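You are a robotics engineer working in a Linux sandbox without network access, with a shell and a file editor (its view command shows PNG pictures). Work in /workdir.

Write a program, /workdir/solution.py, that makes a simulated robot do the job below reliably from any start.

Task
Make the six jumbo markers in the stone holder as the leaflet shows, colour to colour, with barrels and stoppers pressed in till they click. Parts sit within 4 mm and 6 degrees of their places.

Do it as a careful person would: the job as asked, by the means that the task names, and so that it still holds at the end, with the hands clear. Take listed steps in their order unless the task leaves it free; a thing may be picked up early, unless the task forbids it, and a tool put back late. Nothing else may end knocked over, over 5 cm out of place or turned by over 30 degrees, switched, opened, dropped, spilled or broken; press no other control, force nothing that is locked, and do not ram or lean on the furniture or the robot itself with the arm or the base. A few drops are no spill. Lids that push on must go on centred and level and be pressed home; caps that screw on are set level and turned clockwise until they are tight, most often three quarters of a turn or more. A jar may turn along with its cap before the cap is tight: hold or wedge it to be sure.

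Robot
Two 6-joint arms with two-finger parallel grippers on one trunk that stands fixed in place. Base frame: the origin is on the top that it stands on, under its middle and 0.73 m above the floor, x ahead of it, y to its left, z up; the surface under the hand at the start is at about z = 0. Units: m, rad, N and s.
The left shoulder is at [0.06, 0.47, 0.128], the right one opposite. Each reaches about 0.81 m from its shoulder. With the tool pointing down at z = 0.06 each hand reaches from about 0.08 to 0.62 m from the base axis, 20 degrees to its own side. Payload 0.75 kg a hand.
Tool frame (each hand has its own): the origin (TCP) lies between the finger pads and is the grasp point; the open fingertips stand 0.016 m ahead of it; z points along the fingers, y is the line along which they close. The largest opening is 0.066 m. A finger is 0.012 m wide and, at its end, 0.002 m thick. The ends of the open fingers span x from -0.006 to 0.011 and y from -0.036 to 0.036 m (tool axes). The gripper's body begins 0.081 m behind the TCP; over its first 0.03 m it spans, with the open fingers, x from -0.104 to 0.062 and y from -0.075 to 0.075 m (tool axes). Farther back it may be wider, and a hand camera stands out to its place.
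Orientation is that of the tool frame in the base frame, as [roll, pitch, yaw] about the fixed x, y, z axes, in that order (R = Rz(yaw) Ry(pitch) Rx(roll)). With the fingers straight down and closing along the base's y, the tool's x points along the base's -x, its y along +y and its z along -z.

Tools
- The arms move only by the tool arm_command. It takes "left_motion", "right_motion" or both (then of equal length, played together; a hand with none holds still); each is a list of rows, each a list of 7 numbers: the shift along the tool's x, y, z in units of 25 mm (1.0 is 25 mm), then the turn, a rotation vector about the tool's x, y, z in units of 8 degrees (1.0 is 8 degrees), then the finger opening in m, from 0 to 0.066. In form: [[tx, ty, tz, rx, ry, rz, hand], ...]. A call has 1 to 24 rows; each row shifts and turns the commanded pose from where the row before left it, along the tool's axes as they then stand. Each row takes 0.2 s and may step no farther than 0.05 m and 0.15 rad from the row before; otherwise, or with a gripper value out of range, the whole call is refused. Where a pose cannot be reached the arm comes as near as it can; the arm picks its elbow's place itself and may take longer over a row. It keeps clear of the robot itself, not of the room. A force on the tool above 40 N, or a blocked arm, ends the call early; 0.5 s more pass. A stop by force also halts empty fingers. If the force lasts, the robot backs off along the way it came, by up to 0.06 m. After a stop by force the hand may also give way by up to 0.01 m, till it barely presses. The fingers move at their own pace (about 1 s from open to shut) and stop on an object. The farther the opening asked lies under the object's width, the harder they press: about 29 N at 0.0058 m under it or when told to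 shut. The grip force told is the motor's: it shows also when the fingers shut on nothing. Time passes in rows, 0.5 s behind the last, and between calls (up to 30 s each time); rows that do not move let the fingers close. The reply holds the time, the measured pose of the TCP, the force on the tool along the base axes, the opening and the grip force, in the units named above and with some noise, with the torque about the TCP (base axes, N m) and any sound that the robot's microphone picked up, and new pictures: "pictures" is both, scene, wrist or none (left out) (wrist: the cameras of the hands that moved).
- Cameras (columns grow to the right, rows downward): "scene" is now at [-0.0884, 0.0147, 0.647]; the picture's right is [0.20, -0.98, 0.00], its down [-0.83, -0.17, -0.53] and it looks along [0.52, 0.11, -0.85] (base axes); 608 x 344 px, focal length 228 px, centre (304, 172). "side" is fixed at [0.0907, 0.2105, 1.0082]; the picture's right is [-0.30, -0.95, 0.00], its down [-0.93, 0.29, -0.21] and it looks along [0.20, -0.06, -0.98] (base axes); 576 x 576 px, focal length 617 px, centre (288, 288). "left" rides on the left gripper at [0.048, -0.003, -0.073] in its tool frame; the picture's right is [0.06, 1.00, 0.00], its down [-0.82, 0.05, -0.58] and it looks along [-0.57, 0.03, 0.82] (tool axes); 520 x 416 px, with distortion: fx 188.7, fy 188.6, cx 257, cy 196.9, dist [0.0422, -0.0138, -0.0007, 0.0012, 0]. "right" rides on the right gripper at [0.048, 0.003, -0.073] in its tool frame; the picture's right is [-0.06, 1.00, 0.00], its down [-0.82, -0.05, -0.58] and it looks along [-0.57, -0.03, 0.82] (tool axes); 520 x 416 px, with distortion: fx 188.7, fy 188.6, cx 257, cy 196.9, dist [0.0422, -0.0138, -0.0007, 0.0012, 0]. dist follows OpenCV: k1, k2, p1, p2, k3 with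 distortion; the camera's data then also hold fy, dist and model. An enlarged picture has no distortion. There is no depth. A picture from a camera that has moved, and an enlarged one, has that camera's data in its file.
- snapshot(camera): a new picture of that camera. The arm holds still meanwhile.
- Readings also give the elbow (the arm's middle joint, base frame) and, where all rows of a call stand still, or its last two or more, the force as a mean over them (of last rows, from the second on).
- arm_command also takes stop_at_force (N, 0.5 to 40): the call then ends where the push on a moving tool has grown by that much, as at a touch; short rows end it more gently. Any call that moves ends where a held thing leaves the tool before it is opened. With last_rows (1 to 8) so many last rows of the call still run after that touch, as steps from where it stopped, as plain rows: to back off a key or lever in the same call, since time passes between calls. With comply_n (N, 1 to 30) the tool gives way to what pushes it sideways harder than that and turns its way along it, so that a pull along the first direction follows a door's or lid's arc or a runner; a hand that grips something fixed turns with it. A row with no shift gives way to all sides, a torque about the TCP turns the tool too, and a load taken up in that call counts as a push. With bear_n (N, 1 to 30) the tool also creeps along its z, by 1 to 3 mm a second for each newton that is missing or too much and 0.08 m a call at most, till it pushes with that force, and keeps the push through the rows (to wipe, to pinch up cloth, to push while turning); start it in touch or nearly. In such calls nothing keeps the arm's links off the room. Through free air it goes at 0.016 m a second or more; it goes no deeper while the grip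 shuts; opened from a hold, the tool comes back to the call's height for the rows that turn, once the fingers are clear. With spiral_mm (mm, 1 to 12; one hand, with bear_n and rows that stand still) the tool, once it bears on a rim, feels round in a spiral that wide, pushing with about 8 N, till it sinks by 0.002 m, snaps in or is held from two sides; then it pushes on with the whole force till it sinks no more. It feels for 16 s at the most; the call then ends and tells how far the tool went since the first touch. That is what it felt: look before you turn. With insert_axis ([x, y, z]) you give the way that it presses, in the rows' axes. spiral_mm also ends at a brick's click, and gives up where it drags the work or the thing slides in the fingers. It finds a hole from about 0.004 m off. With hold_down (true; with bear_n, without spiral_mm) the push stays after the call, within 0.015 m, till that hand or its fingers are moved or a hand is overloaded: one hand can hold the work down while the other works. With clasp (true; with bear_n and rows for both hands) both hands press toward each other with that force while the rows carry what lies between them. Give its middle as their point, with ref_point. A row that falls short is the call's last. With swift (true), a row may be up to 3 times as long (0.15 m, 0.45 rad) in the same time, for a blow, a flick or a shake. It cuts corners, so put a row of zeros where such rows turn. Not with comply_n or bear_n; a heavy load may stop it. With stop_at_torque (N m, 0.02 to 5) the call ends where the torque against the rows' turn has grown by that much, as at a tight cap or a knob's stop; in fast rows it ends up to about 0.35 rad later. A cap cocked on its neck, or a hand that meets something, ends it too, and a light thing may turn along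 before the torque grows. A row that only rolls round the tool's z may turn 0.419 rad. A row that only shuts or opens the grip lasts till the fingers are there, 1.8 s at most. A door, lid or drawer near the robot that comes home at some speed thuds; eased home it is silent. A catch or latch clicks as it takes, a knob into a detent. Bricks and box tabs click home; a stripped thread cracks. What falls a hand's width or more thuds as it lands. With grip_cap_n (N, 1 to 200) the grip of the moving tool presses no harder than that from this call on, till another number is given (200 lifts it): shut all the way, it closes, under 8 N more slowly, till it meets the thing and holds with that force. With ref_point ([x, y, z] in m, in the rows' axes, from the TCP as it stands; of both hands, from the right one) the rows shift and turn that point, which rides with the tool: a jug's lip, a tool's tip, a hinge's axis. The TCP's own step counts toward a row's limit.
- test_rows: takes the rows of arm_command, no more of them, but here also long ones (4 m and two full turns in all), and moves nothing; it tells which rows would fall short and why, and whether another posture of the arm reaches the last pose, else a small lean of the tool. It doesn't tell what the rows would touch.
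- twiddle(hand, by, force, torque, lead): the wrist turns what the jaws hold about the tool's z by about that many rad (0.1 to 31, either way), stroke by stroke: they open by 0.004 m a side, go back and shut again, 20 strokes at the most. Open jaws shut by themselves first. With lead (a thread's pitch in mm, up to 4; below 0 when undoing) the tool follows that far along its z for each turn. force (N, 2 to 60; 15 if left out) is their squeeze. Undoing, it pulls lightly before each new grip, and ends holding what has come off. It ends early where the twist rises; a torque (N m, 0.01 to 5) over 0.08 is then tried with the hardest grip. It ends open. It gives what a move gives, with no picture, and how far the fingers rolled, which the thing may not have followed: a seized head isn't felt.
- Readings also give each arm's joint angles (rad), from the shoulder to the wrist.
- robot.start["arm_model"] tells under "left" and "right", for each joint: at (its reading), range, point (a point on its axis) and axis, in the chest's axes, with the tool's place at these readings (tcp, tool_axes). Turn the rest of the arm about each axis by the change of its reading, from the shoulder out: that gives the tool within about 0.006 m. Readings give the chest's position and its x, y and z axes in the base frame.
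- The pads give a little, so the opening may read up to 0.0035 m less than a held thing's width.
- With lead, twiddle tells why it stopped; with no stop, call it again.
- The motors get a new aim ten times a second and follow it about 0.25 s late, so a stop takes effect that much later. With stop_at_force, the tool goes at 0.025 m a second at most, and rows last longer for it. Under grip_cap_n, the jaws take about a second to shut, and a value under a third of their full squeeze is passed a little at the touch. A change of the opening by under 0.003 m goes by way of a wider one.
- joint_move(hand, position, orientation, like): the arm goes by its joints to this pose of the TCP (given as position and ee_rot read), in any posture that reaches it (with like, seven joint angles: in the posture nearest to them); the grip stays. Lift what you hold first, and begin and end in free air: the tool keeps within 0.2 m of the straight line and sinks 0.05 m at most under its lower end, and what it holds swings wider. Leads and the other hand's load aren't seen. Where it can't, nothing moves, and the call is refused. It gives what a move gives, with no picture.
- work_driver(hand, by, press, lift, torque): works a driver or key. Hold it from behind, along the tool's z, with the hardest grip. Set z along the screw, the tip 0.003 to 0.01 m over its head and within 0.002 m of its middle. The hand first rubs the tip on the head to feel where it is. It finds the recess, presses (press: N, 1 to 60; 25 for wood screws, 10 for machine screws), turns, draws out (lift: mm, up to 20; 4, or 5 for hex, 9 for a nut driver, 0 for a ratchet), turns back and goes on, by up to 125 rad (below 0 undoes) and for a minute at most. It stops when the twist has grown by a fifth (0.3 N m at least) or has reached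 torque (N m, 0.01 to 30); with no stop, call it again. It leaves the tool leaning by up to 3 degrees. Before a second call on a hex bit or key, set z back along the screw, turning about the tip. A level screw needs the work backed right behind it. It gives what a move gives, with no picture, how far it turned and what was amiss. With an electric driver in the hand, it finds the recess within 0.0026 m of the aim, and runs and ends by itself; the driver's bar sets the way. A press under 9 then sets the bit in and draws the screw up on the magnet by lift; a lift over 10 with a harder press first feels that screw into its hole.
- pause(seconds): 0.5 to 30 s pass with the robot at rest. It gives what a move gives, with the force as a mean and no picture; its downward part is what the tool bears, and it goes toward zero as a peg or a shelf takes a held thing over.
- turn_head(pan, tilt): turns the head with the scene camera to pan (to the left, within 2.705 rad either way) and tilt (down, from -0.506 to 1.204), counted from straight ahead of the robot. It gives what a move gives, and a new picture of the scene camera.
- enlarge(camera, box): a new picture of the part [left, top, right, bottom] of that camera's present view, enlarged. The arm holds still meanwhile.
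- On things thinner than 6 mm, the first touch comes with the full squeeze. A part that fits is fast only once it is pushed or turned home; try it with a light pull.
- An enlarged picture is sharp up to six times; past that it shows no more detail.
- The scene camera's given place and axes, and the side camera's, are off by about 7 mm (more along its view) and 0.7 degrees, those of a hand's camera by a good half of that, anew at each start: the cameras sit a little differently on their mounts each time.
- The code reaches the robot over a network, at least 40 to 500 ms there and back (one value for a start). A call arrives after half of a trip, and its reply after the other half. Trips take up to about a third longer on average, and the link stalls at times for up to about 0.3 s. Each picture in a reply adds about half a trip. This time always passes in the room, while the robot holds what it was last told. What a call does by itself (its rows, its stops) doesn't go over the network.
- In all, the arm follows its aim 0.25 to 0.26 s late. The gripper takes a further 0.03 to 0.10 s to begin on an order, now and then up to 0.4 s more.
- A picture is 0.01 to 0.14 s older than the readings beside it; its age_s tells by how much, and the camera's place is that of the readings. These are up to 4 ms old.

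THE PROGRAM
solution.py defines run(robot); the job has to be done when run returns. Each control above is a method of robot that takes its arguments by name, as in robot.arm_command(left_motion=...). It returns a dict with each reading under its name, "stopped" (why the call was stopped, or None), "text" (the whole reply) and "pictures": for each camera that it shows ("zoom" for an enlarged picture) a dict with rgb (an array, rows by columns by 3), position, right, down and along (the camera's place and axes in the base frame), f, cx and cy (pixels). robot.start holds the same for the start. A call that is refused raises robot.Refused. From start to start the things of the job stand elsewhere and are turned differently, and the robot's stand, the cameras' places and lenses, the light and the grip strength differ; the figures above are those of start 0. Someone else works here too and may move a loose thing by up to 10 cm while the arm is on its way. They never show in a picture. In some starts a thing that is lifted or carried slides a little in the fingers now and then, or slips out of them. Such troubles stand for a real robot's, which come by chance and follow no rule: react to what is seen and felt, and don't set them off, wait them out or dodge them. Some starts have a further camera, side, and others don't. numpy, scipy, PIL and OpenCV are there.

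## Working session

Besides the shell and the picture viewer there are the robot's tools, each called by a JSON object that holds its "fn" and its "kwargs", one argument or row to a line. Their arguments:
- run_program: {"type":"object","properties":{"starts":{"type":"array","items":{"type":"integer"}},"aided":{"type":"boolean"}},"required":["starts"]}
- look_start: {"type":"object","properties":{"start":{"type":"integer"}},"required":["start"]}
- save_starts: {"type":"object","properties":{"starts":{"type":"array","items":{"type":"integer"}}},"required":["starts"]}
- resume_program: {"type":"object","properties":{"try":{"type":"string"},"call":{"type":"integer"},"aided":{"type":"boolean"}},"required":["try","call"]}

Start 0 reads:
time: 0.0
left_position: [0.3193, 0.149, 0.2187]
left_ee_rot: [3.129, -0.009, 3.138]
left_ft_force: [-0.5, 0.5, 0.7]
left_torque: [0.03, 0.0, -0.03]
left_grip_width: 0.0661
left_gripper_force: 0.0
left_joint angles: [0.892, 0.192, 0.0, 1.354, 0.0, 1.609, 0.887]
left_elbow: [0.1326, 0.3803, 0.4111]
right_position: [0.3432, -0.0814, 0.2172]
right_ee_rot: [-3.128, -0.011, -3.138]
right_ft_force: [0.5, 0.4, 0.4]
right_torque: [-0.02, 0.0, 0.01]
right_grip_width: 0.0661
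right_gripper_force: 0.0
right_joint angles: [0.941, 0.466, 0.0, 0.948, 0.002, 1.747, 0.937]
right_elbow: [0.1709, -0.3185, 0.3683]
chest position: [-0.0, 0.0, 0.1279]
chest axes: [[1.0, 0.0004, 0.0], [-0.0004, 1.0, 0.0], [0.0, 0.0, 1.0]]
head pan, tilt: [0.202, 1.014]
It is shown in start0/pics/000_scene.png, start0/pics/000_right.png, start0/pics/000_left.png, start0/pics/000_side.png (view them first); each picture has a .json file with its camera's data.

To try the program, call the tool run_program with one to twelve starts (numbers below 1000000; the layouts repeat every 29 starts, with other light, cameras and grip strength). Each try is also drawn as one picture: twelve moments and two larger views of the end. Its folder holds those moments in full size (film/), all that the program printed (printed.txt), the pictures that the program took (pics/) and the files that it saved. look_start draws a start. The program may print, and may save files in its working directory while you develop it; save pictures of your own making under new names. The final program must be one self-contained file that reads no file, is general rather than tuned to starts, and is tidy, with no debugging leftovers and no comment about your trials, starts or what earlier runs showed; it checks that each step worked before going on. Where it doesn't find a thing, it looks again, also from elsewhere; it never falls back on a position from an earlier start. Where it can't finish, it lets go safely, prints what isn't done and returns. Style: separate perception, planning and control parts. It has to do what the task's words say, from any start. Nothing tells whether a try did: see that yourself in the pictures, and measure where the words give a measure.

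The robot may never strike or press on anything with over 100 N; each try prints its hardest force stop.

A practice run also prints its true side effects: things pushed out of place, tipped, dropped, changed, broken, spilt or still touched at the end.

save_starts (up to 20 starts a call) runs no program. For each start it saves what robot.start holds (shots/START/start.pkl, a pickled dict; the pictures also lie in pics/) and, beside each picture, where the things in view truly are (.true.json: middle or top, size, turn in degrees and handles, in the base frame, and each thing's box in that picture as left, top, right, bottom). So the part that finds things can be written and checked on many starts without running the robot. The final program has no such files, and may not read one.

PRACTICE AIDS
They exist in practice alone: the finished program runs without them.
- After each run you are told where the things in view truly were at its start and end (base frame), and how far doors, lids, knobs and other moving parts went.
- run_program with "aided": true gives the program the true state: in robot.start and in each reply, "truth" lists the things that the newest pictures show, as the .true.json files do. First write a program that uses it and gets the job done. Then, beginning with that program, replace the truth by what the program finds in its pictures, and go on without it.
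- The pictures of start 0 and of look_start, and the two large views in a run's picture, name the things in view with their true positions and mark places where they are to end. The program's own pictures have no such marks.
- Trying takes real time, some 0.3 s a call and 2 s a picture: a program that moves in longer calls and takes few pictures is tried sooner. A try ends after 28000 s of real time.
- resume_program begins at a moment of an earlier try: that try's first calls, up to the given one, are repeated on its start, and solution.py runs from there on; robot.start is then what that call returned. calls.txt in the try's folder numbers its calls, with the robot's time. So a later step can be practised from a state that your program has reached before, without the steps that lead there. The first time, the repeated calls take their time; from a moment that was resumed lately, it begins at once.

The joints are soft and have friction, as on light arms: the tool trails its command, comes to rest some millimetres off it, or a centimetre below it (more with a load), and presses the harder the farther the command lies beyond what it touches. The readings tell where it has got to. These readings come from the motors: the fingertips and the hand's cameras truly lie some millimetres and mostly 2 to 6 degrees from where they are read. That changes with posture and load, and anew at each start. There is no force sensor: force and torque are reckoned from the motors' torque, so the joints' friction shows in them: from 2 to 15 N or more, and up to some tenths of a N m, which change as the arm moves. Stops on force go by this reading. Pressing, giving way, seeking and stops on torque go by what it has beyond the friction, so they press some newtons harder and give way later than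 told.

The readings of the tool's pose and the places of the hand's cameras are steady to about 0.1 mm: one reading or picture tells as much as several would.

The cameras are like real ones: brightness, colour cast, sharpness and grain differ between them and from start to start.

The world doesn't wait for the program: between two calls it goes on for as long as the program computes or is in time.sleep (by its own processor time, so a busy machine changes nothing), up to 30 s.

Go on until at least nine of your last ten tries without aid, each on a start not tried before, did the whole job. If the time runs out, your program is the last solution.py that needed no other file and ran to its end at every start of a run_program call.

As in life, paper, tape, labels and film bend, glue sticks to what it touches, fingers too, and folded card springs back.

```bash
cd /workdir; ls -laR . | head -60; cat start0/pics/*.json
```

```text
.:
total 16
drwxr-xr-x  4 agent agent 4096 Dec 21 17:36 .
drwxr-xr-x 22 root  root  4096 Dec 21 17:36 ..
drwxr-xr-x  2 agent agent 4096 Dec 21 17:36 pics
drwxr-xr-x  3 agent agent 4096 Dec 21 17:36 start0

./pics:
total 8
drwxr-xr-x 2 agent agent 4096 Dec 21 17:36 .
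drwxr-xr-x 4 agent agent 4096 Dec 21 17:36 ..

./start0:
total 12
drwxr-xr-x 3 agent agent 4096 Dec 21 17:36 .
drwxr-xr-x 4 agent agent 4096 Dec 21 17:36 ..
drwxr-xr-x 2 agent agent 4096 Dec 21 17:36 pics

./start0/pics:
total 1336
drwxr-xr-x 2 agent agent   4096 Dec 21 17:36 .
drwxr-xr-x 3 agent agent   4096 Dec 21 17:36 ..
-rw-r--r-- 1 agent agent    277 Jan  1  1970 000_left.json
-rw-r--r-- 1 agent agent 299894 Jan  1  1970 000_left.png
-rw-r--r-- 1 agent agent    278 Jan  1  1970 000_right.json
-rw-r--r-- 1 agent agent 264895 Jan  1  1970 000_right.png
-rw-r--r-- 1 agent agent    198 Jan  1  1970 000_scene.json
-rw-r--r-- 1 agent agent 288796 Jan  1  1970 000_scene.png
-rw-r--r-- 1 agent agent    198 Jan  1  1970 000_side.json
-rw-r--r-- 1 agent agent 479256 Jan  1  1970 000_side.png
{"position": [0.2735, 0.1454, 0.2911], "right": [-0.0553, 0.9984, 0.0125], "down": [0.8225, 0.0384, 0.5674], "along": [0.5661, 0.0416, -0.8233], "f": 188.7, "cx": 257.0, "cy": 196.9, "fy": 188.6, "dist": [0.0422, -0.0138, -0.0007, 0.0012, 0], "model": "radial", "age_s": 0.037}{"position": [0.297, -0.0776, 0.2915], "right": [0.0569, 0.9983, -0.0137], "down": [0.8235, -0.0392, 0.566], "along": [0.5644, -0.0435, -0.8244], "f": 188.7, "cx": 257.0, "cy": 196.9, "fy": 188.6, "dist": [0.0422, -0.0138, -0.0007, 0.0012, 0], "model": "radial", "age_s": 0.038}{"position": [-0.0884, 0.0147, 0.647], "right": [0.2013, -0.9795, 0.0], "down": [-0.8313, -0.1708, -0.5289], "along": [0.5181, 0.1065, -0.8487], "f": 227.6, "cx": 304.0, "cy": 172.0, "age_s": 0.049}{"position": [0.0907, 0.2105, 1.0082], "right": [-0.2974, -0.9547, 0.0], "down": [-0.9341, 0.291, -0.2067], "along": [0.1973, -0.0615, -0.9784], "f": 616.7, "cx": 288.0, "cy": 288.0, "age_s": 0.043}
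```

View /workdir/start0/pics/000_scene.png

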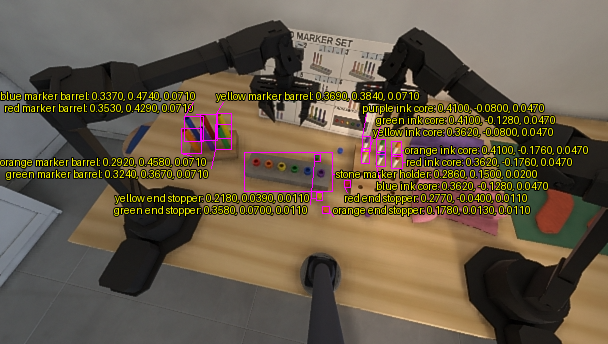

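View /workdir/start0/pics/000_right.png

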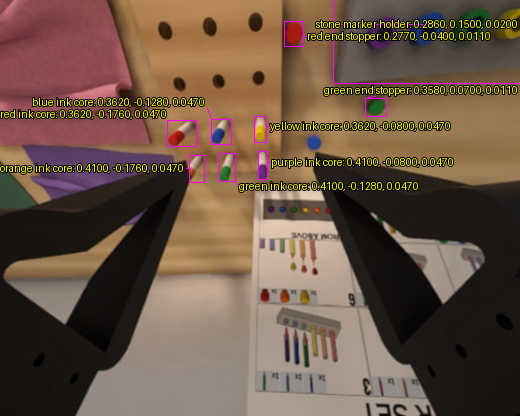

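View /workdir/start0/pics/000_left.png

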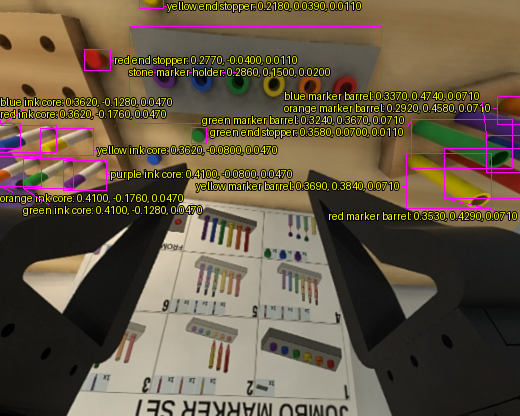

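View /workdir/start0/pics/000_side.png

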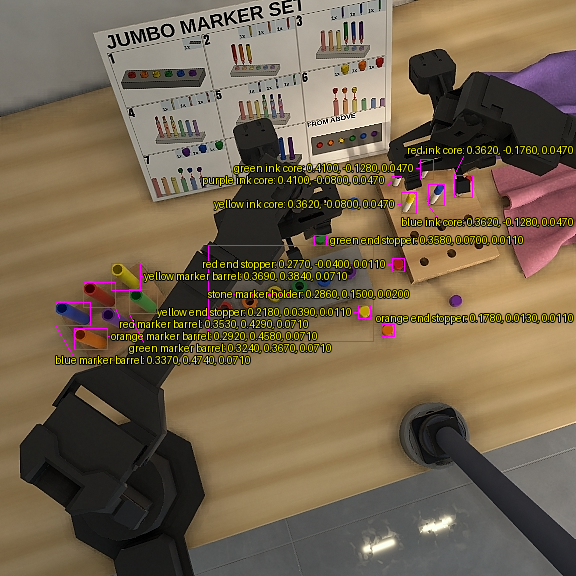

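{"fn": "save_starts", "kwargs": {
  "starts": [0,1,2,3,4,5,6,7,8,9,10,11,12,13,14,15,16,17,18,19]
}}

```text
shots/0: start.pkl, pics/000_scene.true.json, pics/000_right.true.json, pics/000_left.true.json, pics/000_side.true.json
shots/1: start.pkl, pics/000_scene.true.json, pics/000_right.true.json, pics/000_left.true.json, pics/000_side.true.json
shots/2: start.pkl, pics/000_scene.true.json, pics/000_right.true.json, pics/000_left.true.json, pics/000_side.true.json
shots/3: start.pkl, pics/000_scene.true.json, pics/000_right.true.json, pics/000_left.true.json, pics/000_side.true.json
shots/4: start.pkl, pics/000_scene.true.json, pics/000_right.true.json, pics/000_left.true.json, pics/000_side.true.json
shots/5: start.pkl, pics/000_scene.true.json, pics/000_right.true.json, pics/000_left.true.json, pics/000_side.true.json
shots/6: start.pkl, pics/000_scene.true.json, pics/000_right.true.json, pics/000_left.true.json, pics/000_side.true.json
shots/7: start.pkl, pics/000_scene.true.json, pics/000_right.true.json, pics/000_left.true.json, pics/000_side.true.json
shots/8: start.pkl, pics/000_scene.true.json, pics/000_right.true.json, pics/000_left.true.json, pics/000_side.true.json
shots/9: start.pkl, pics/000_scene.true.json, pics/000_right.true.json, pics/000_left.true.json, pics/000_side.true.json
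shots/10: start.pkl, pics/000_scene.true.json, pics/000_right.true.json, pics/000_left.true.json, pics/000_side.true.json
shots/11: start.pkl, pics/000_scene.true.json, pics/000_right.true.json, pics/000_left.true.json, pics/000_side.true.json
shots/12: start.pkl, pics/000_scene.true.json, pics/000_right.true.json, pics/000_left.true.json, pics/000_side.true.json
shots/13: start.pkl, pics/000_scene.true.json, pics/000_right.true.json, pics/000_left.true.json, pics/000_side.true.json
shots/14: start.pkl, pics/000_scene.true.json, pics/000_right.true.json, pics/000_left.true.json, pics/000_side.true.json
shots/15: start.pkl, pics/000_scene.true.json, pics/000_right.true.json, pics/000_left.true.json, pics/000_side.true.json
shots/16: start.pkl, pics/000_scene.true.json, pics/000_right.true.json, pics/000_left.true.json, pics/000_side.true.json
shots/17: start.pkl, pics/000_scene.true.json, pics/000_right.true.json, pics/000_left.true.json, pics/000_side.true.json
shots/18: start.pkl, pics/000_scene.true.json, pics/000_right.true.json, pics/000_left.true.json, pics/000_side.true.json
shots/19: start.pkl, pics/000_scene.true.json, pics/000_right.true.json, pics/000_left.true.json, pics/000_side.true.json
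```

```bash
cd /workdir; ls -R shots | head -40; nproc; free -g; python3 -c "
import sys, numpy, scipy, cv2, PIL; print(sys.version, numpy.__version__, scipy.__version__, cv2.__version__, PIL.__version__)"; pip list 2>/dev/null
```

```text
shots:
0
1
10
11
12
13
14
15
16
17
18
19
2
3
4
5
6
7
8
9

shots/0:
pics
start.pkl

shots/0/pics:
000_left.json
000_left.png
000_left.true.json
000_right.json
000_right.png
000_right.true.json
000_scene.json
000_scene.png
000_scene.true.json
000_side.json
000_side.png
000_side.true.json

2
               total        used        free      shared  buff/cache   available
Mem:               3           0           3           0           0           3
Swap:              0           0           0
3.13.15 (main, Aug  5 2026, 12:25:43) [GCC 15.3.0] 2.3.5 1.16.1 4.12.0 12.3.0
```

```bash
cd /workdir; cat shots/0/pics/000_side.true.json; echo; python3 -c "
import pickle
d=pickle.load(open('shots/0/start.pkl','rb'))
for k,v in d.items():
    if k=='pictures':
        for c,p in v.items(): print(c,{a:(b if a!='rgb' else b.shape) for a,b in p.items()})
    else: print(k,':',v)
"
```

```text
{"time_s": 0.0, "things": [{"name": "stone marker holder", "centre": [0.286, 0.15, 0.02], "size": [0.27, 0.08, 0.04], "yaw": -90.0, "tilt": 0, "foot_top_z": [0.0, 0.04], "box": [208, 245, 373, 341]}, {"name": "red ink core", "centre": [0.362, -0.176, 0.047], "size": [0.012, 0.012, 0.085], "yaw": -90.0, "tilt": 0, "foot_top_z": [0.004, 0.089], "box": [454, 175, 472, 197]}, {"name": "orange ink core", "centre": [0.41, -0.176, 0.047], "size": [0.012, 0.012, 0.085], "yaw": -90.0, "tilt": 0, "foot_top_z": [0.004, 0.089]}, {"name": "yellow ink core", "centre": [0.362, -0.08, 0.047], "size": [0.012, 0.012, 0.085], "yaw": -90.0, "tilt": 0, "foot_top_z": [0.004, 0.089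], "box": [401, 192, 416, 213]}, {"name": "green ink core", "centre": [0.41, -0.128, 0.047], "size": [0.012, 0.012, 0.085], "yaw": -90.0, "tilt": 0, "foot_top_z": [0.004, 0.089], "box": [420, 159, 433, 179]}, {"name": "blue ink core", "centre": [0.362, -0.128, 0.047], "size": [0.012, 0.012, 0.085], "yaw": -90.0, "tilt": 0, "foot_top_z": [0.004, 0.089], "box": [428, 184, 444, 205]}, {"name": "purple ink core", "centre": [0.41, -0.08, 0.047], "size": [0.012, 0.012, 0.085], "yaw": -90.0, "tilt": 0, "foot_top_z": [0.004, 0.089], "box": [391, 176, 401, 187]}, {"name": "red marker barrel", "centre": [0.353, 0.429, 0.071], "size": [0.019, 0.019, 0.13], "yaw": -70.0, "tilt": 0, "foot_top_z": [0.006, 0.136], "box": [83, 282, 115, 307]}, {"name": "red end stopper", "centre": [0.277, -0.04, 0.011], "size": [0.019, 0.019, 0.021], "yaw": -147.0, "tilt": 0, "foot_top_z": [0.0, 0.021], "box": [392, 258, 404, 271]}, {"name": "orange marker barrel", "centre": [0.292, 0.458, 0.071], "size": [0.019, 0.019, 0.13], "yaw": -70.0, "tilt": 0, "foot_top_z": [0.006, 0.136], "box": [74, 328, 107, 349]}, {"name": "orange end stopper", "centre": [0.178, 0.013, 0.011], "size": [0.019, 0.019, 0.021], "yaw": -59.0, "tilt": 0, "foot_top_z": [0.0, 0.021], "box": [381, 324, 394, 336]}, {"name": "yellow marker barrel", "centre": [0.369, 0.384, 0.071], "size": [0.019, 0.019, 0.13], "yaw": -70.0, "tilt": 0, "foot_top_z": [0.006, 0.136], "box": [111, 263, 140, 290]}, {"name": "yellow end stopper", "centre": [0.218, 0.039, 0.011], "size": [0.019, 0.019, 0.021], "yaw": -107.0, "tilt": 0, "foot_top_z": [0.0, 0.021], "box": [358, 305, 370, 318]}, {"name": "green marker barrel", "centre": [0.324, 0.367, 0.071], "size": [0.019, 0.019, 0.13], "yaw": -70.0, "tilt": 0, "foot_top_z": [0.006, 0.136], "box": [129, 289, 157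, 313]}, {"name": "green end stopper", "centre": [0.358, 0.07, 0.011], "size": [0.019, 0.019, 0.021], "yaw": -52.0, "tilt": 0, "foot_top_z": [0.0, 0.021], "box": [314, 235, 326, 245]}, {"name": "blue marker barrel", "centre": [0.337, 0.474, 0.071], "size": [0.019, 0.019, 0.13], "yaw": -70.0, "tilt": 0, "foot_top_z": [0.006, 0.136], "box": [55, 302, 90, 325]}]}
stopped : None
text : time: 0.0
left_position: [0.3193, 0.149, 0.2187]
left_ee_rot: [3.129, -0.009, 3.138]
left_ft_force: [-0.5, 0.5, 0.7]
left_torque: [0.03, 0.0, -0.03]
left_grip_width: 0.0661
left_gripper_force: 0.0
left_joint angles: [0.892, 0.192, 0.0, 1.354, 0.0, 1.609, 0.887]
left_elbow: [0.1326, 0.3803, 0.4111]
right_position: [0.3432, -0.0814, 0.2172]
right_ee_rot: [-3.128, -0.011, -3.138]
right_ft_force: [0.5, 0.4, 0.4]
right_torque: [-0.02, 0.0, 0.01]
right_grip_width: 0.0661
right_gripper_force: 0.0
right_joint angles: [0.941, 0.466, 0.0, 0.948, 0.002, 1.747, 0.937]
right_elbow: [0.1709, -0.3185, 0.3683]
chest position: [-0.0, 0.0, 0.1279]
chest axes: [[1.0, 0.0004, 0.0], [-0.0004, 1.0, 0.0], [0.0, 0.0, 1.0]]
head pan, tilt: [0.202, 1.014]
time : 0.0
left_position : [0.3193, 0.149, 0.2187]
left_ee_rot : [3.129, -0.009, 3.138]
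left_ft_force : [-0.5, 0.5, 0.7]
left_torque : [0.03, 0.0, -0.03]
left_grip_width : 0.0661
left_gripper_force : 0.0
left_joint angles : [0.892, 0.192, 0.0, 1.354, 0.0, 1.609, 0.887]
left_elbow : [0.1326, 0.3803, 0.4111]
right_position : [0.3432, -0.0814, 0.2172]
right_ee_rot : [-3.128, -0.011, -3.138]
right_ft_force : [0.5, 0.4, 0.4]
right_torque : [-0.02, 0.0, 0.01]
right_grip_width : 0.0661
right_gripper_force : 0.0
right_joint angles : [0.941, 0.466, 0.0, 0.948, 0.002, 1.747, 0.937]
right_elbow : [0.1709, -0.3185, 0.3683]
chest position : [-0.0, 0.0, 0.1279]
chest axes : [[1.0, 0.0004, 0.0], [-0.0004, 1.0, 0.0], [0.0, 0.0, 1.0]]
head pan, tilt : [0.202, 1.014]
scene {'position': array([-0.0884,  0.0147,  0.647 ]), 'right': array([ 0.2013, -0.9795,  0.    ]), 'down': array([-0.8313, -0.1708, -0.5289]), 'along': array([ 0.5181,  0.1065, -0.8487]), 'f': 227.6, 'cx': 304.0, 'cy': 172.0, 'age_s': 0.049, 'rgb': (344, 608, 3)}
right {'position': array([ 0.297 , -0.0776,  0.2915]), 'right': array([ 0.0569,  0.9983, -0.0137]), 'down': array([ 0.8235, -0.0392,  0.566 ]), 'along': array([ 0.5644, -0.0435, -0.8244]), 'f': 188.7, 'cx': 257.0, 'cy': 196.9, 'fy': 188.6, 'dist': array([ 0.0422, -0.0138, -0.0007,  0.0012,  0.    ]), 'model': 'radial', 'age_s': 0.038, 'rgb': (416, 520, 3)}
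left {'position': array([0.2735, 0.1454, 0.2911]), 'right': array([-0.0553,  0.9984,  0.0125]), 'down': array([0.8225, 0.0384, 0.5674]), 'along': array([ 0.5661,  0.0416, -0.8233]), 'f': 188.7, 'cx': 257.0, 'cy': 196.9, 'fy': 188.6, 'dist': array([ 0.0422, -0.0138, -0.0007,  0.0012,  0.    ]), 'model': 'radial', 'age_s': 0.037, 'rgb': (416, 520, 3)}
side {'position': array([0.0907, 0.2105, 1.0082]), 'right': array([-0.2974, -0.9547,  0.    ]), 'down': array([-0.9341,  0.291 , -0.2067]), 'along': array([ 0.1973, -0.0615, -0.9784]), 'f': 616.7, 'cx': 288.0, 'cy': 288.0, 'age_s': 0.043, 'rgb': (576, 576, 3)}
arm_model : {'left': {'at': [0.89134, 0.19234, 0.0, 1.35438, -0.00035, 1.60937, 0.88698], 'range': [[-3.05433, 3.05433], [-1.81514, 1.22173], [0.0, 0.0], [0.03491, 3.10669], [-3.05433, 3.05433], [-1.8326, 2.19911], [-3.05433, 3.05433]], 'point': [[0.06, 0.47, -0.048], [0.06, 0.47, 0.0], [0.06, 0.47, 0.0], [0.1328, 0.3799, 0.2831], [0.2584, 0.2244, 0.2879], [0.3212, 0.1466, 0.2903], [0.3203, 0.1478, 0.1856]], 'axis': [[0.0, 0.0, -1.0], [0.7779, 0.6283, 0.0], [0.0, 0.0, 0.0], [0.7779, 0.6283, 0.0], [-0.6282, 0.7777, -0.024], [0.7779, 0.6283, 0.0004], [0.0089, -0.0116, 0.9999]], 'slides': [False, False, False, False, False, False, False], 'tcp': [0.3195, 0.1489, 0.0906], 'tool_axes': [[-1.0, 0.0035, 0.0082], [0.0036, 0.9999, 0.0116], [-0.0081, 0.0116, -0.9999]]}, 'right': {'at': [0.94073, 0.4653, 0.0, 0.94684, 0.00122, 1.74673, 0.93637], 'range': [[-3.05433, 3.05433], [-1.81514, 1.22173], [0.0, 0.0], [0.03491, 3.10669], [-3.05433, 3.05433], [-1.8326, 2.19911], [-3.05433, 3.05433]], 'point': [[0.06, -0.47, -0.048], [0.06, -0.47, 0.0], [0.06, -0.47, 0.0], [0.1707, -0.3182, 0.2414], [0.287, -0.1587, 0.273], [0.3452, -0.0789, 0.2888], [0.3441, -0.0803, 0.1841]], 'axis': [[0.0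, 0.0, 1.0], [-0.808, 0.5892, 0.0], [0.0, 0.0, 0.0], [-0.808, 0.5892, 0.0], [0.5818, 0.7978, 0.158], [-0.8081, 0.5891, 0.0012], [-0.0111, -0.0132, -0.9999]], 'slides': [False, False, False, False, False, False, False], 'tcp': [0.3431, -0.0815, 0.0891], 'tool_axes': [[-0.9999, -0.0036, 0.0104], [-0.0037, 0.9999, -0.0132], [-0.0103, -0.0132, -0.9999]]}}
```

{"fn": "save_starts", "kwargs": {
  "starts": [20,21,22,23,24,25,26,27,28,29,30,31,32,33,34,35,36,37,38,39]
}}

```text
shots/20: start.pkl, pics/000_scene.true.json, pics/000_right.true.json, pics/000_left.true.json, pics/000_side.true.json
shots/21: start.pkl, pics/000_scene.true.json, pics/000_right.true.json, pics/000_left.true.json, pics/000_side.true.json
shots/22: start.pkl, pics/000_scene.true.json, pics/000_right.true.json, pics/000_left.true.json, pics/000_side.true.json
shots/23: start.pkl, pics/000_scene.true.json, pics/000_right.true.json, pics/000_left.true.json, pics/000_side.true.json
shots/24: start.pkl, pics/000_scene.true.json, pics/000_right.true.json, pics/000_left.true.json, pics/000_side.true.json
shots/25: start.pkl, pics/000_scene.true.json, pics/000_right.true.json, pics/000_left.true.json, pics/000_side.true.json
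shots/26: start.pkl, pics/000_scene.true.json, pics/000_right.true.json, pics/000_left.true.json, pics/000_side.true.json
shots/27: start.pkl, pics/000_scene.true.json, pics/000_right.true.json, pics/000_left.true.json, pics/000_side.true.json
shots/28: start.pkl, pics/000_scene.true.json, pics/000_right.true.json, pics/000_left.true.json, pics/000_side.true.json
shots/29: start.pkl, pics/000_scene.true.json, pics/000_right.true.json, pics/000_left.true.json, pics/000_side.true.json
shots/30: start.pkl, pics/000_scene.true.json, pics/000_right.true.json, pics/000_left.true.json, pics/000_side.true.json
shots/31: start.pkl, pics/000_scene.true.json, pics/000_right.true.json, pics/000_left.true.json, pics/000_side.true.json
shots/32: start.pkl, pics/000_scene.true.json, pics/000_right.true.json, pics/000_left.true.json, pics/000_side.true.json
shots/33: start.pkl, pics/000_scene.true.json, pics/000_right.true.json, pics/000_left.true.json, pics/000_side.true.json
shots/34: start.pkl, pics/000_scene.true.json, pics/000_right.true.json, pics/000_left.true.json, pics/000_side.true.json
shots/35: start.pkl, pics/000_scene.true.json, pics/000_right.true.json, pics/000_left.true.json, pics/000_side.true.json
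shots/36: start.pkl, pics/000_scene.true.json, pics/000_right.true.json, pics/000_left.true.json, pics/000_side.true.json
shots/37: start.pkl, pics/000_scene.true.json, pics/000_right.true.json, pics/000_left.true.json, pics/000_side.true.json
shots/38: start.pkl, pics/000_scene.true.json, pics/000_right.true.json, pics/000_left.true.json, pics/000_side.true.json
shots/39: start.pkl, pics/000_scene.true.json, pics/000_right.true.json, pics/000_left.true.json, pics/000_side.true.json
```

View /workdir/shots/0/pics/000_side.png

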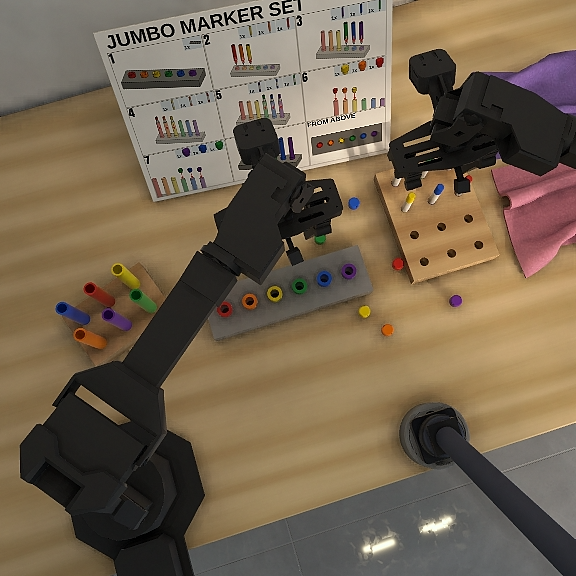

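```bash
cd /workdir; mkdir -p dev; cat > dev/mont.py <<'E'
import sys, numpy as np
from PIL import Image, ImageDraw
def mont(files, cols, out, scale=1.0, labels=None):
    ims=[Image.open(f).convert('RGB') for f in files]
    ims=[i.resize((int(i.width*scale),int(i.height*scale)),Image.LANCZOS) for i in ims]
    w=max(i.width for i in ims);h=max(i.height for i in ims)
    rows=(len(ims)+cols-1)//cols
    M=Image.new('RGB',(w*cols,h*rows))
    for k,i in enumerate(ims):
        M.paste(i,((k%cols)*w,(k//cols)*h))
        ImageDraw.Draw(M).text(((k%cols)*w+3,(k//cols)*h+3),labels[k] if labels else files[k].split('/')[-1],fill=(255,255,0))
    M.save(out)
if __name__=='__main__':
    mont(sys.argv[4:],int(sys.argv[1]),sys.argv[3],float(sys.argv[2]))
E
python3 -c "
import sys; sys.path.insert(0,'dev')
from mont import mont
mont([f'shots/{i}/pics/000_side.png' for i in range(1,13)],4,'dev/m1.png',0.8,[str(i) for i in range(1,13)])
mont([f'shots/{i}/pics/000_scene.png' for i in range(1,13)],3,'dev/m2.png',1.0,[str(i) for i in range(1,13)])
"
python3 - <<'E'
import json,glob
for s in range(40):
    T={}
    for f in glob.glob(f'/workdir/shots/{s}/pics/*.true.json'):
        for t in json.load(open(f))['things']: T[t['name']]=t
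    import numpy as np
    h=T['stone marker holder']
    b=np.array([t['centre'] for n,t in T.items() if 'barrel' in n]); c=np.array([t['centre'] for n,t in T.items() if 'core' in n]); st=np.array([t['centre'] for n,t in T.items() if 'stopper' in n])
    by=[t['yaw'] for n,t in T.items() if 'barrel' in n][0]; cy=[t['yaw'] for n,t in T.items() if 'core' in n][0]
    print(s,len(T),'H',h['centre'][:2],h['yaw'],h['size'],'B',len(b),b.mean(0).round(3),by,'C',len(c),c.mean(0).round(3),cy,'S',len(st),st.min(0).round(2),st.max(0).round(2), [n for n in T if not any(k in n for k in ('barrel','core','stopper','holder'))])
E
```

```text
0 16 H [0.286, 0.15] -90.0 [0.27, 0.08, 0.04] B 5 [0.335 0.422 0.071] -70.0 C 6 [ 0.386 -0.128  0.047] -90.0 S 4 [ 0.18 -0.04  0.01] [0.36 0.07 0.01] []
1 16 H [0.313, 0.058] -84.0 [0.27, 0.08, 0.04] B 5 [0.263 0.299 0.071] -93.0 C 6 [ 0.371 -0.205  0.047] -90.0 S 4 [ 0.21 -0.3   0.01] [0.4  0.1  0.01] []
2 16 H [0.206, 0.063] -77.0 [0.27, 0.08, 0.04] B 5 [0.231 0.345 0.071] -119.0 C 6 [ 0.338 -0.25   0.047] -91.0 S 4 [ 0.33 -0.31  0.01] [ 0.48 -0.02  0.01] []
3 16 H [0.23, 0.14] 168.0 [0.27, 0.08, 0.04] B 5 [0.269 0.344 0.071] -56.0 C 6 [ 0.29  -0.178  0.047] -85.0 S 4 [ 0.22 -0.19  0.01] [0.44 0.   0.01] []
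4 16 H [0.206, 0.028] -28.0 [0.27, 0.08, 0.04] B 5 [0.354 0.249 0.071] -121.0 C 6 [ 0.384 -0.261  0.047] -90.0 S 4 [ 0.38 -0.3   0.01] [ 0.48 -0.04  0.01] []
5 16 H [0.184, 0.129] -44.0 [0.27, 0.08, 0.04] B 5 [0.348 0.384 0.071] -126.0 C 6 [ 0.371 -0.105  0.047] -90.0 S 4 [ 0.31 -0.21  0.01] [0.47 0.04 0.01] []
6 16 H [0.285, 0.158] -95.0 [0.27, 0.08, 0.04] B 5 [0.379 0.439 0.071] -96.0 C 6 [ 0.371 -0.105  0.047] -90.0 S 4 [ 0.18 -0.22  0.01] [0.46 0.08 0.01] []
7 16 H [0.168, 0.159] -49.0 [0.27, 0.08, 0.04] B 5 [0.374 0.319 0.071] -82.0 C 6 [ 0.376 -0.116  0.047] -93.0 S 4 [ 0.2  -0.2   0.01] [ 0.33 -0.01  0.01] []
8 16 H [0.321, 0.02] -78.0 [0.27, 0.08, 0.04] B 5 [0.293 0.291 0.071] -93.0 C 6 [ 0.383 -0.254  0.047] -85.0 S 4 [ 0.2  -0.33  0.01] [0.47 0.02 0.01] []
9 16 H [0.283, 0.05] -90.0 [0.27, 0.08, 0.04] B 5 [0.181 0.32  0.071] -127.0 C 6 [ 0.305 -0.201  0.047] -87.0 S 4 [ 0.21 -0.31  0.01] [0.41 0.03 0.01] []
10 16 H [0.167, 0.11] 108.0 [0.27, 0.08, 0.04] B 5 [0.338 0.272 0.071] -77.0 C 6 [ 0.332 -0.154  0.047] -84.0 S 4 [ 0.28 -0.29  0.01] [0.47 0.14 0.01] []
11 16 H [0.239, 0.028] -160.0 [0.27, 0.08, 0.04] B 5 [0.268 0.35  0.071] -105.0 C 6 [ 0.371 -0.155  0.047] -90.0 S 4 [ 0.19 -0.24  0.01] [0.45 0.14 0.01] []
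12 16 H [0.201, 0.151] 180.0 [0.27, 0.08, 0.04] B 5 [0.363 0.378 0.071] -91.0 C 6 [ 0.377 -0.094  0.047] -91.0 S 4 [ 0.18 -0.16  0.01] [0.47 0.09 0.01] []
13 16 H [0.195, 0.065] 104.0 [0.27, 0.08, 0.04] B 5 [0.214 0.328 0.071] -116.0 C 6 [ 0.321 -0.24   0.047] -102.0 S 4 [ 0.18 -0.3   0.01] [0.46 0.02 0.01] []
14 16 H [0.168, 0.178] 144.0 [0.27, 0.08, 0.04] B 5 [0.33  0.39  0.071] -107.0 C 6 [ 0.339 -0.114  0.047] -89.0 S 4 [ 0.19 -0.25  0.01] [0.44 0.1  0.01] []
15 16 H [0.204, 0.175] -49.0 [0.27, 0.08, 0.04] B 5 [0.364 0.422 0.071] -64.0 C 6 [ 0.371 -0.105  0.047] -90.0 S 4 [ 0.16 -0.2   0.01] [0.42 0.24 0.01] []
16 16 H [0.219, 0.117] -12.0 [0.27, 0.08, 0.04] B 5 [0.316 0.425 0.071] -63.0 C 6 [ 0.371 -0.105  0.047] -90.0 S 4 [ 0.16 -0.21  0.01] [0.48 0.02 0.01] []
17 16 H [0.256, 0.208] -28.0 [0.27, 0.08, 0.04] B 5 [0.291 0.407 0.071] -102.0 C 6 [ 0.336 -0.098  0.047] -89.0 S 4 [ 0.15 -0.18  0.01] [0.48 0.13 0.01] []
18 16 H [0.286, 0.067] -64.0 [0.27, 0.08, 0.04] B 5 [0.242 0.326 0.071] -62.0 C 6 [ 0.368 -0.205  0.047] -92.0 S 4 [ 0.18 -0.21  0.01] [ 0.46 -0.11  0.01] []
19 16 H [0.36, 0.127] 86.0 [0.27, 0.08, 0.04] B 5 [0.313 0.424 0.071] -104.0 C 6 [ 0.364 -0.114  0.047] -86.0 S 4 [ 0.16 -0.2   0.01] [0.44 0.1  0.01] []
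20 16 H [0.285, 0.075] -92.0 [0.27, 0.08, 0.04] B 5 [0.232 0.326 0.071] -99.0 C 6 [ 0.35  -0.24   0.047] -92.0 S 4 [ 0.18 -0.33  0.01] [0.45 0.01 0.01] []
21 16 H [0.25, 0.089] 41.0 [0.27, 0.08, 0.04] B 5 [0.205 0.33  0.071] -68.0 C 6 [ 0.371 -0.205  0.047] -90.0 S 4 [ 0.32 -0.28  0.01] [ 0.46 -0.06  0.01] []
22 16 H [0.188, 0.072] 113.0 [0.27, 0.08, 0.04] B 5 [0.228 0.316 0.071] -113.0 C 6 [ 0.382 -0.191  0.047] -91.0 S 4 [ 0.2  -0.31  0.01] [0.48 0.02 0.01] []
23 16 H [0.216, 0.083] 5.0 [0.27, 0.08, 0.04] B 5 [0.203 0.288 0.071] -119.0 C 6 [ 0.348 -0.233  0.047] -111.0 S 4 [ 0.16 -0.22  0.01] [ 0.33 -0.    0.01] []
24 16 H [0.195, 0.139] 164.0 [0.27, 0.08, 0.04] B 5 [0.275 0.384 0.071] -81.0 C 6 [ 0.371 -0.105  0.047] -90.0 S 4 [ 0.28 -0.21  0.01] [0.46 0.06 0.01] []
25 16 H [0.295, 0.176] -73.0 [0.27, 0.08, 0.04] B 5 [0.303 0.411 0.071] -98.0 C 6 [ 0.356 -0.152  0.047] -89.0 S 4 [ 0.2  -0.21  0.01] [0.45 0.   0.01] []
26 16 H [0.173, 0.182] 148.0 [0.27, 0.08, 0.04] B 5 [0.387 0.328 0.071] -84.0 C 6 [ 0.367 -0.072  0.047] -84.0 S 4 [ 0.18 -0.16  0.01] [0.46 0.12 0.01] []
27 16 H [0.136, 0.221] -157.0 [0.27, 0.08, 0.04] B 5 [0.315 0.419 0.071] -119.0 C 6 [ 0.372 -0.118  0.047] -93.0 S 4 [ 0.2  -0.14  0.01] [0.41 0.22 0.01] []
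28 16 H [0.183, 0.022] -86.0 [0.27, 0.08, 0.04] B 5 [0.211 0.265 0.071] -117.0 C 6 [ 0.337 -0.254  0.047] -87.0 S 4 [ 0.18 -0.33  0.01] [0.46 0.06 0.01] []
29 16 H [0.286, 0.15] -90.0 [0.27, 0.08, 0.04] B 5 [0.335 0.422 0.071] -70.0 C 6 [ 0.386 -0.128  0.047] -90.0 S 4 [ 0.18 -0.04  0.01] [0.36 0.07 0.01] []
30 16 H [0.313, 0.058] -84.0 [0.27, 0.08, 0.04] B 5 [0.263 0.299 0.071] -93.0 C 6 [ 0.371 -0.205  0.047] -90.0 S 4 [ 0.21 -0.3   0.01] [0.4  0.1  0.01] []
31 16 H [0.206, 0.063] -77.0 [0.27, 0.08, 0.04] B 5 [0.231 0.345 0.071] -119.0 C 6 [ 0.338 -0.25   0.047] -91.0 S 4 [ 0.33 -0.31  0.01] [ 0.48 -0.02  0.01] []
32 16 H [0.23, 0.14] 168.0 [0.27, 0.08, 0.04] B 5 [0.269 0.344 0.071] -56.0 C 6 [ 0.29  -0.178  0.047] -85.0 S 4 [ 0.22 -0.19  0.01] [0.44 0.   0.01] []
33 16 H [0.206, 0.028] -28.0 [0.27, 0.08, 0.04] B 5 [0.354 0.249 0.071] -121.0 C 6 [ 0.384 -0.261  0.047] -90.0 S 4 [ 0.38 -0.3   0.01] [ 0.48 -0.04  0.01] []
34 16 H [0.184, 0.129] -44.0 [0.27, 0.08, 0.04] B 5 [0.348 0.384 0.071] -126.0 C 6 [ 0.371 -0.105  0.047] -90.0 S 4 [ 0.31 -0.21  0.01] [0.47 0.04 0.01] []
35 16 H [0.285, 0.158] -95.0 [0.27, 0.08, 0.04] B 5 [0.379 0.439 0.071] -96.0 C 6 [ 0.371 -0.105  0.047] -90.0 S 4 [ 0.18 -0.22  0.01] [0.46 0.08 0.01] []
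36 16 H [0.168, 0.159] -49.0 [0.27, 0.08, 0.04] B 5 [0.374 0.319 0.071] -82.0 C 6 [ 0.376 -0.116  0.047] -93.0 S 4 [ 0.2  -0.2   0.01] [ 0.33 -0.01  0.01] []
37 16 H [0.321, 0.02] -78.0 [0.27, 0.08, 0.04] B 5 [0.293 0.291 0.071] -93.0 C 6 [ 0.383 -0.254  0.047] -85.0 S 4 [ 0.2  -0.33  0.01] [0.47 0.02 0.01] []
38 16 H [0.283, 0.05] -90.0 [0.27, 0.08, 0.04] B 5 [0.181 0.32  0.071] -127.0 C 6 [ 0.305 -0.201  0.047] -87.0 S 4 [ 0.21 -0.31  0.01] [0.41 0.03 0.01] []
39 16 H [0.167, 0.11] 108.0 [0.27, 0.08, 0.04] B 5 [0.338 0.272 0.071] -77.0 C 6 [ 0.332 -0.154  0.047] -84.0 S 4 [ 0.28 -0.29  0.01] [0.47 0.14 0.01] []
```

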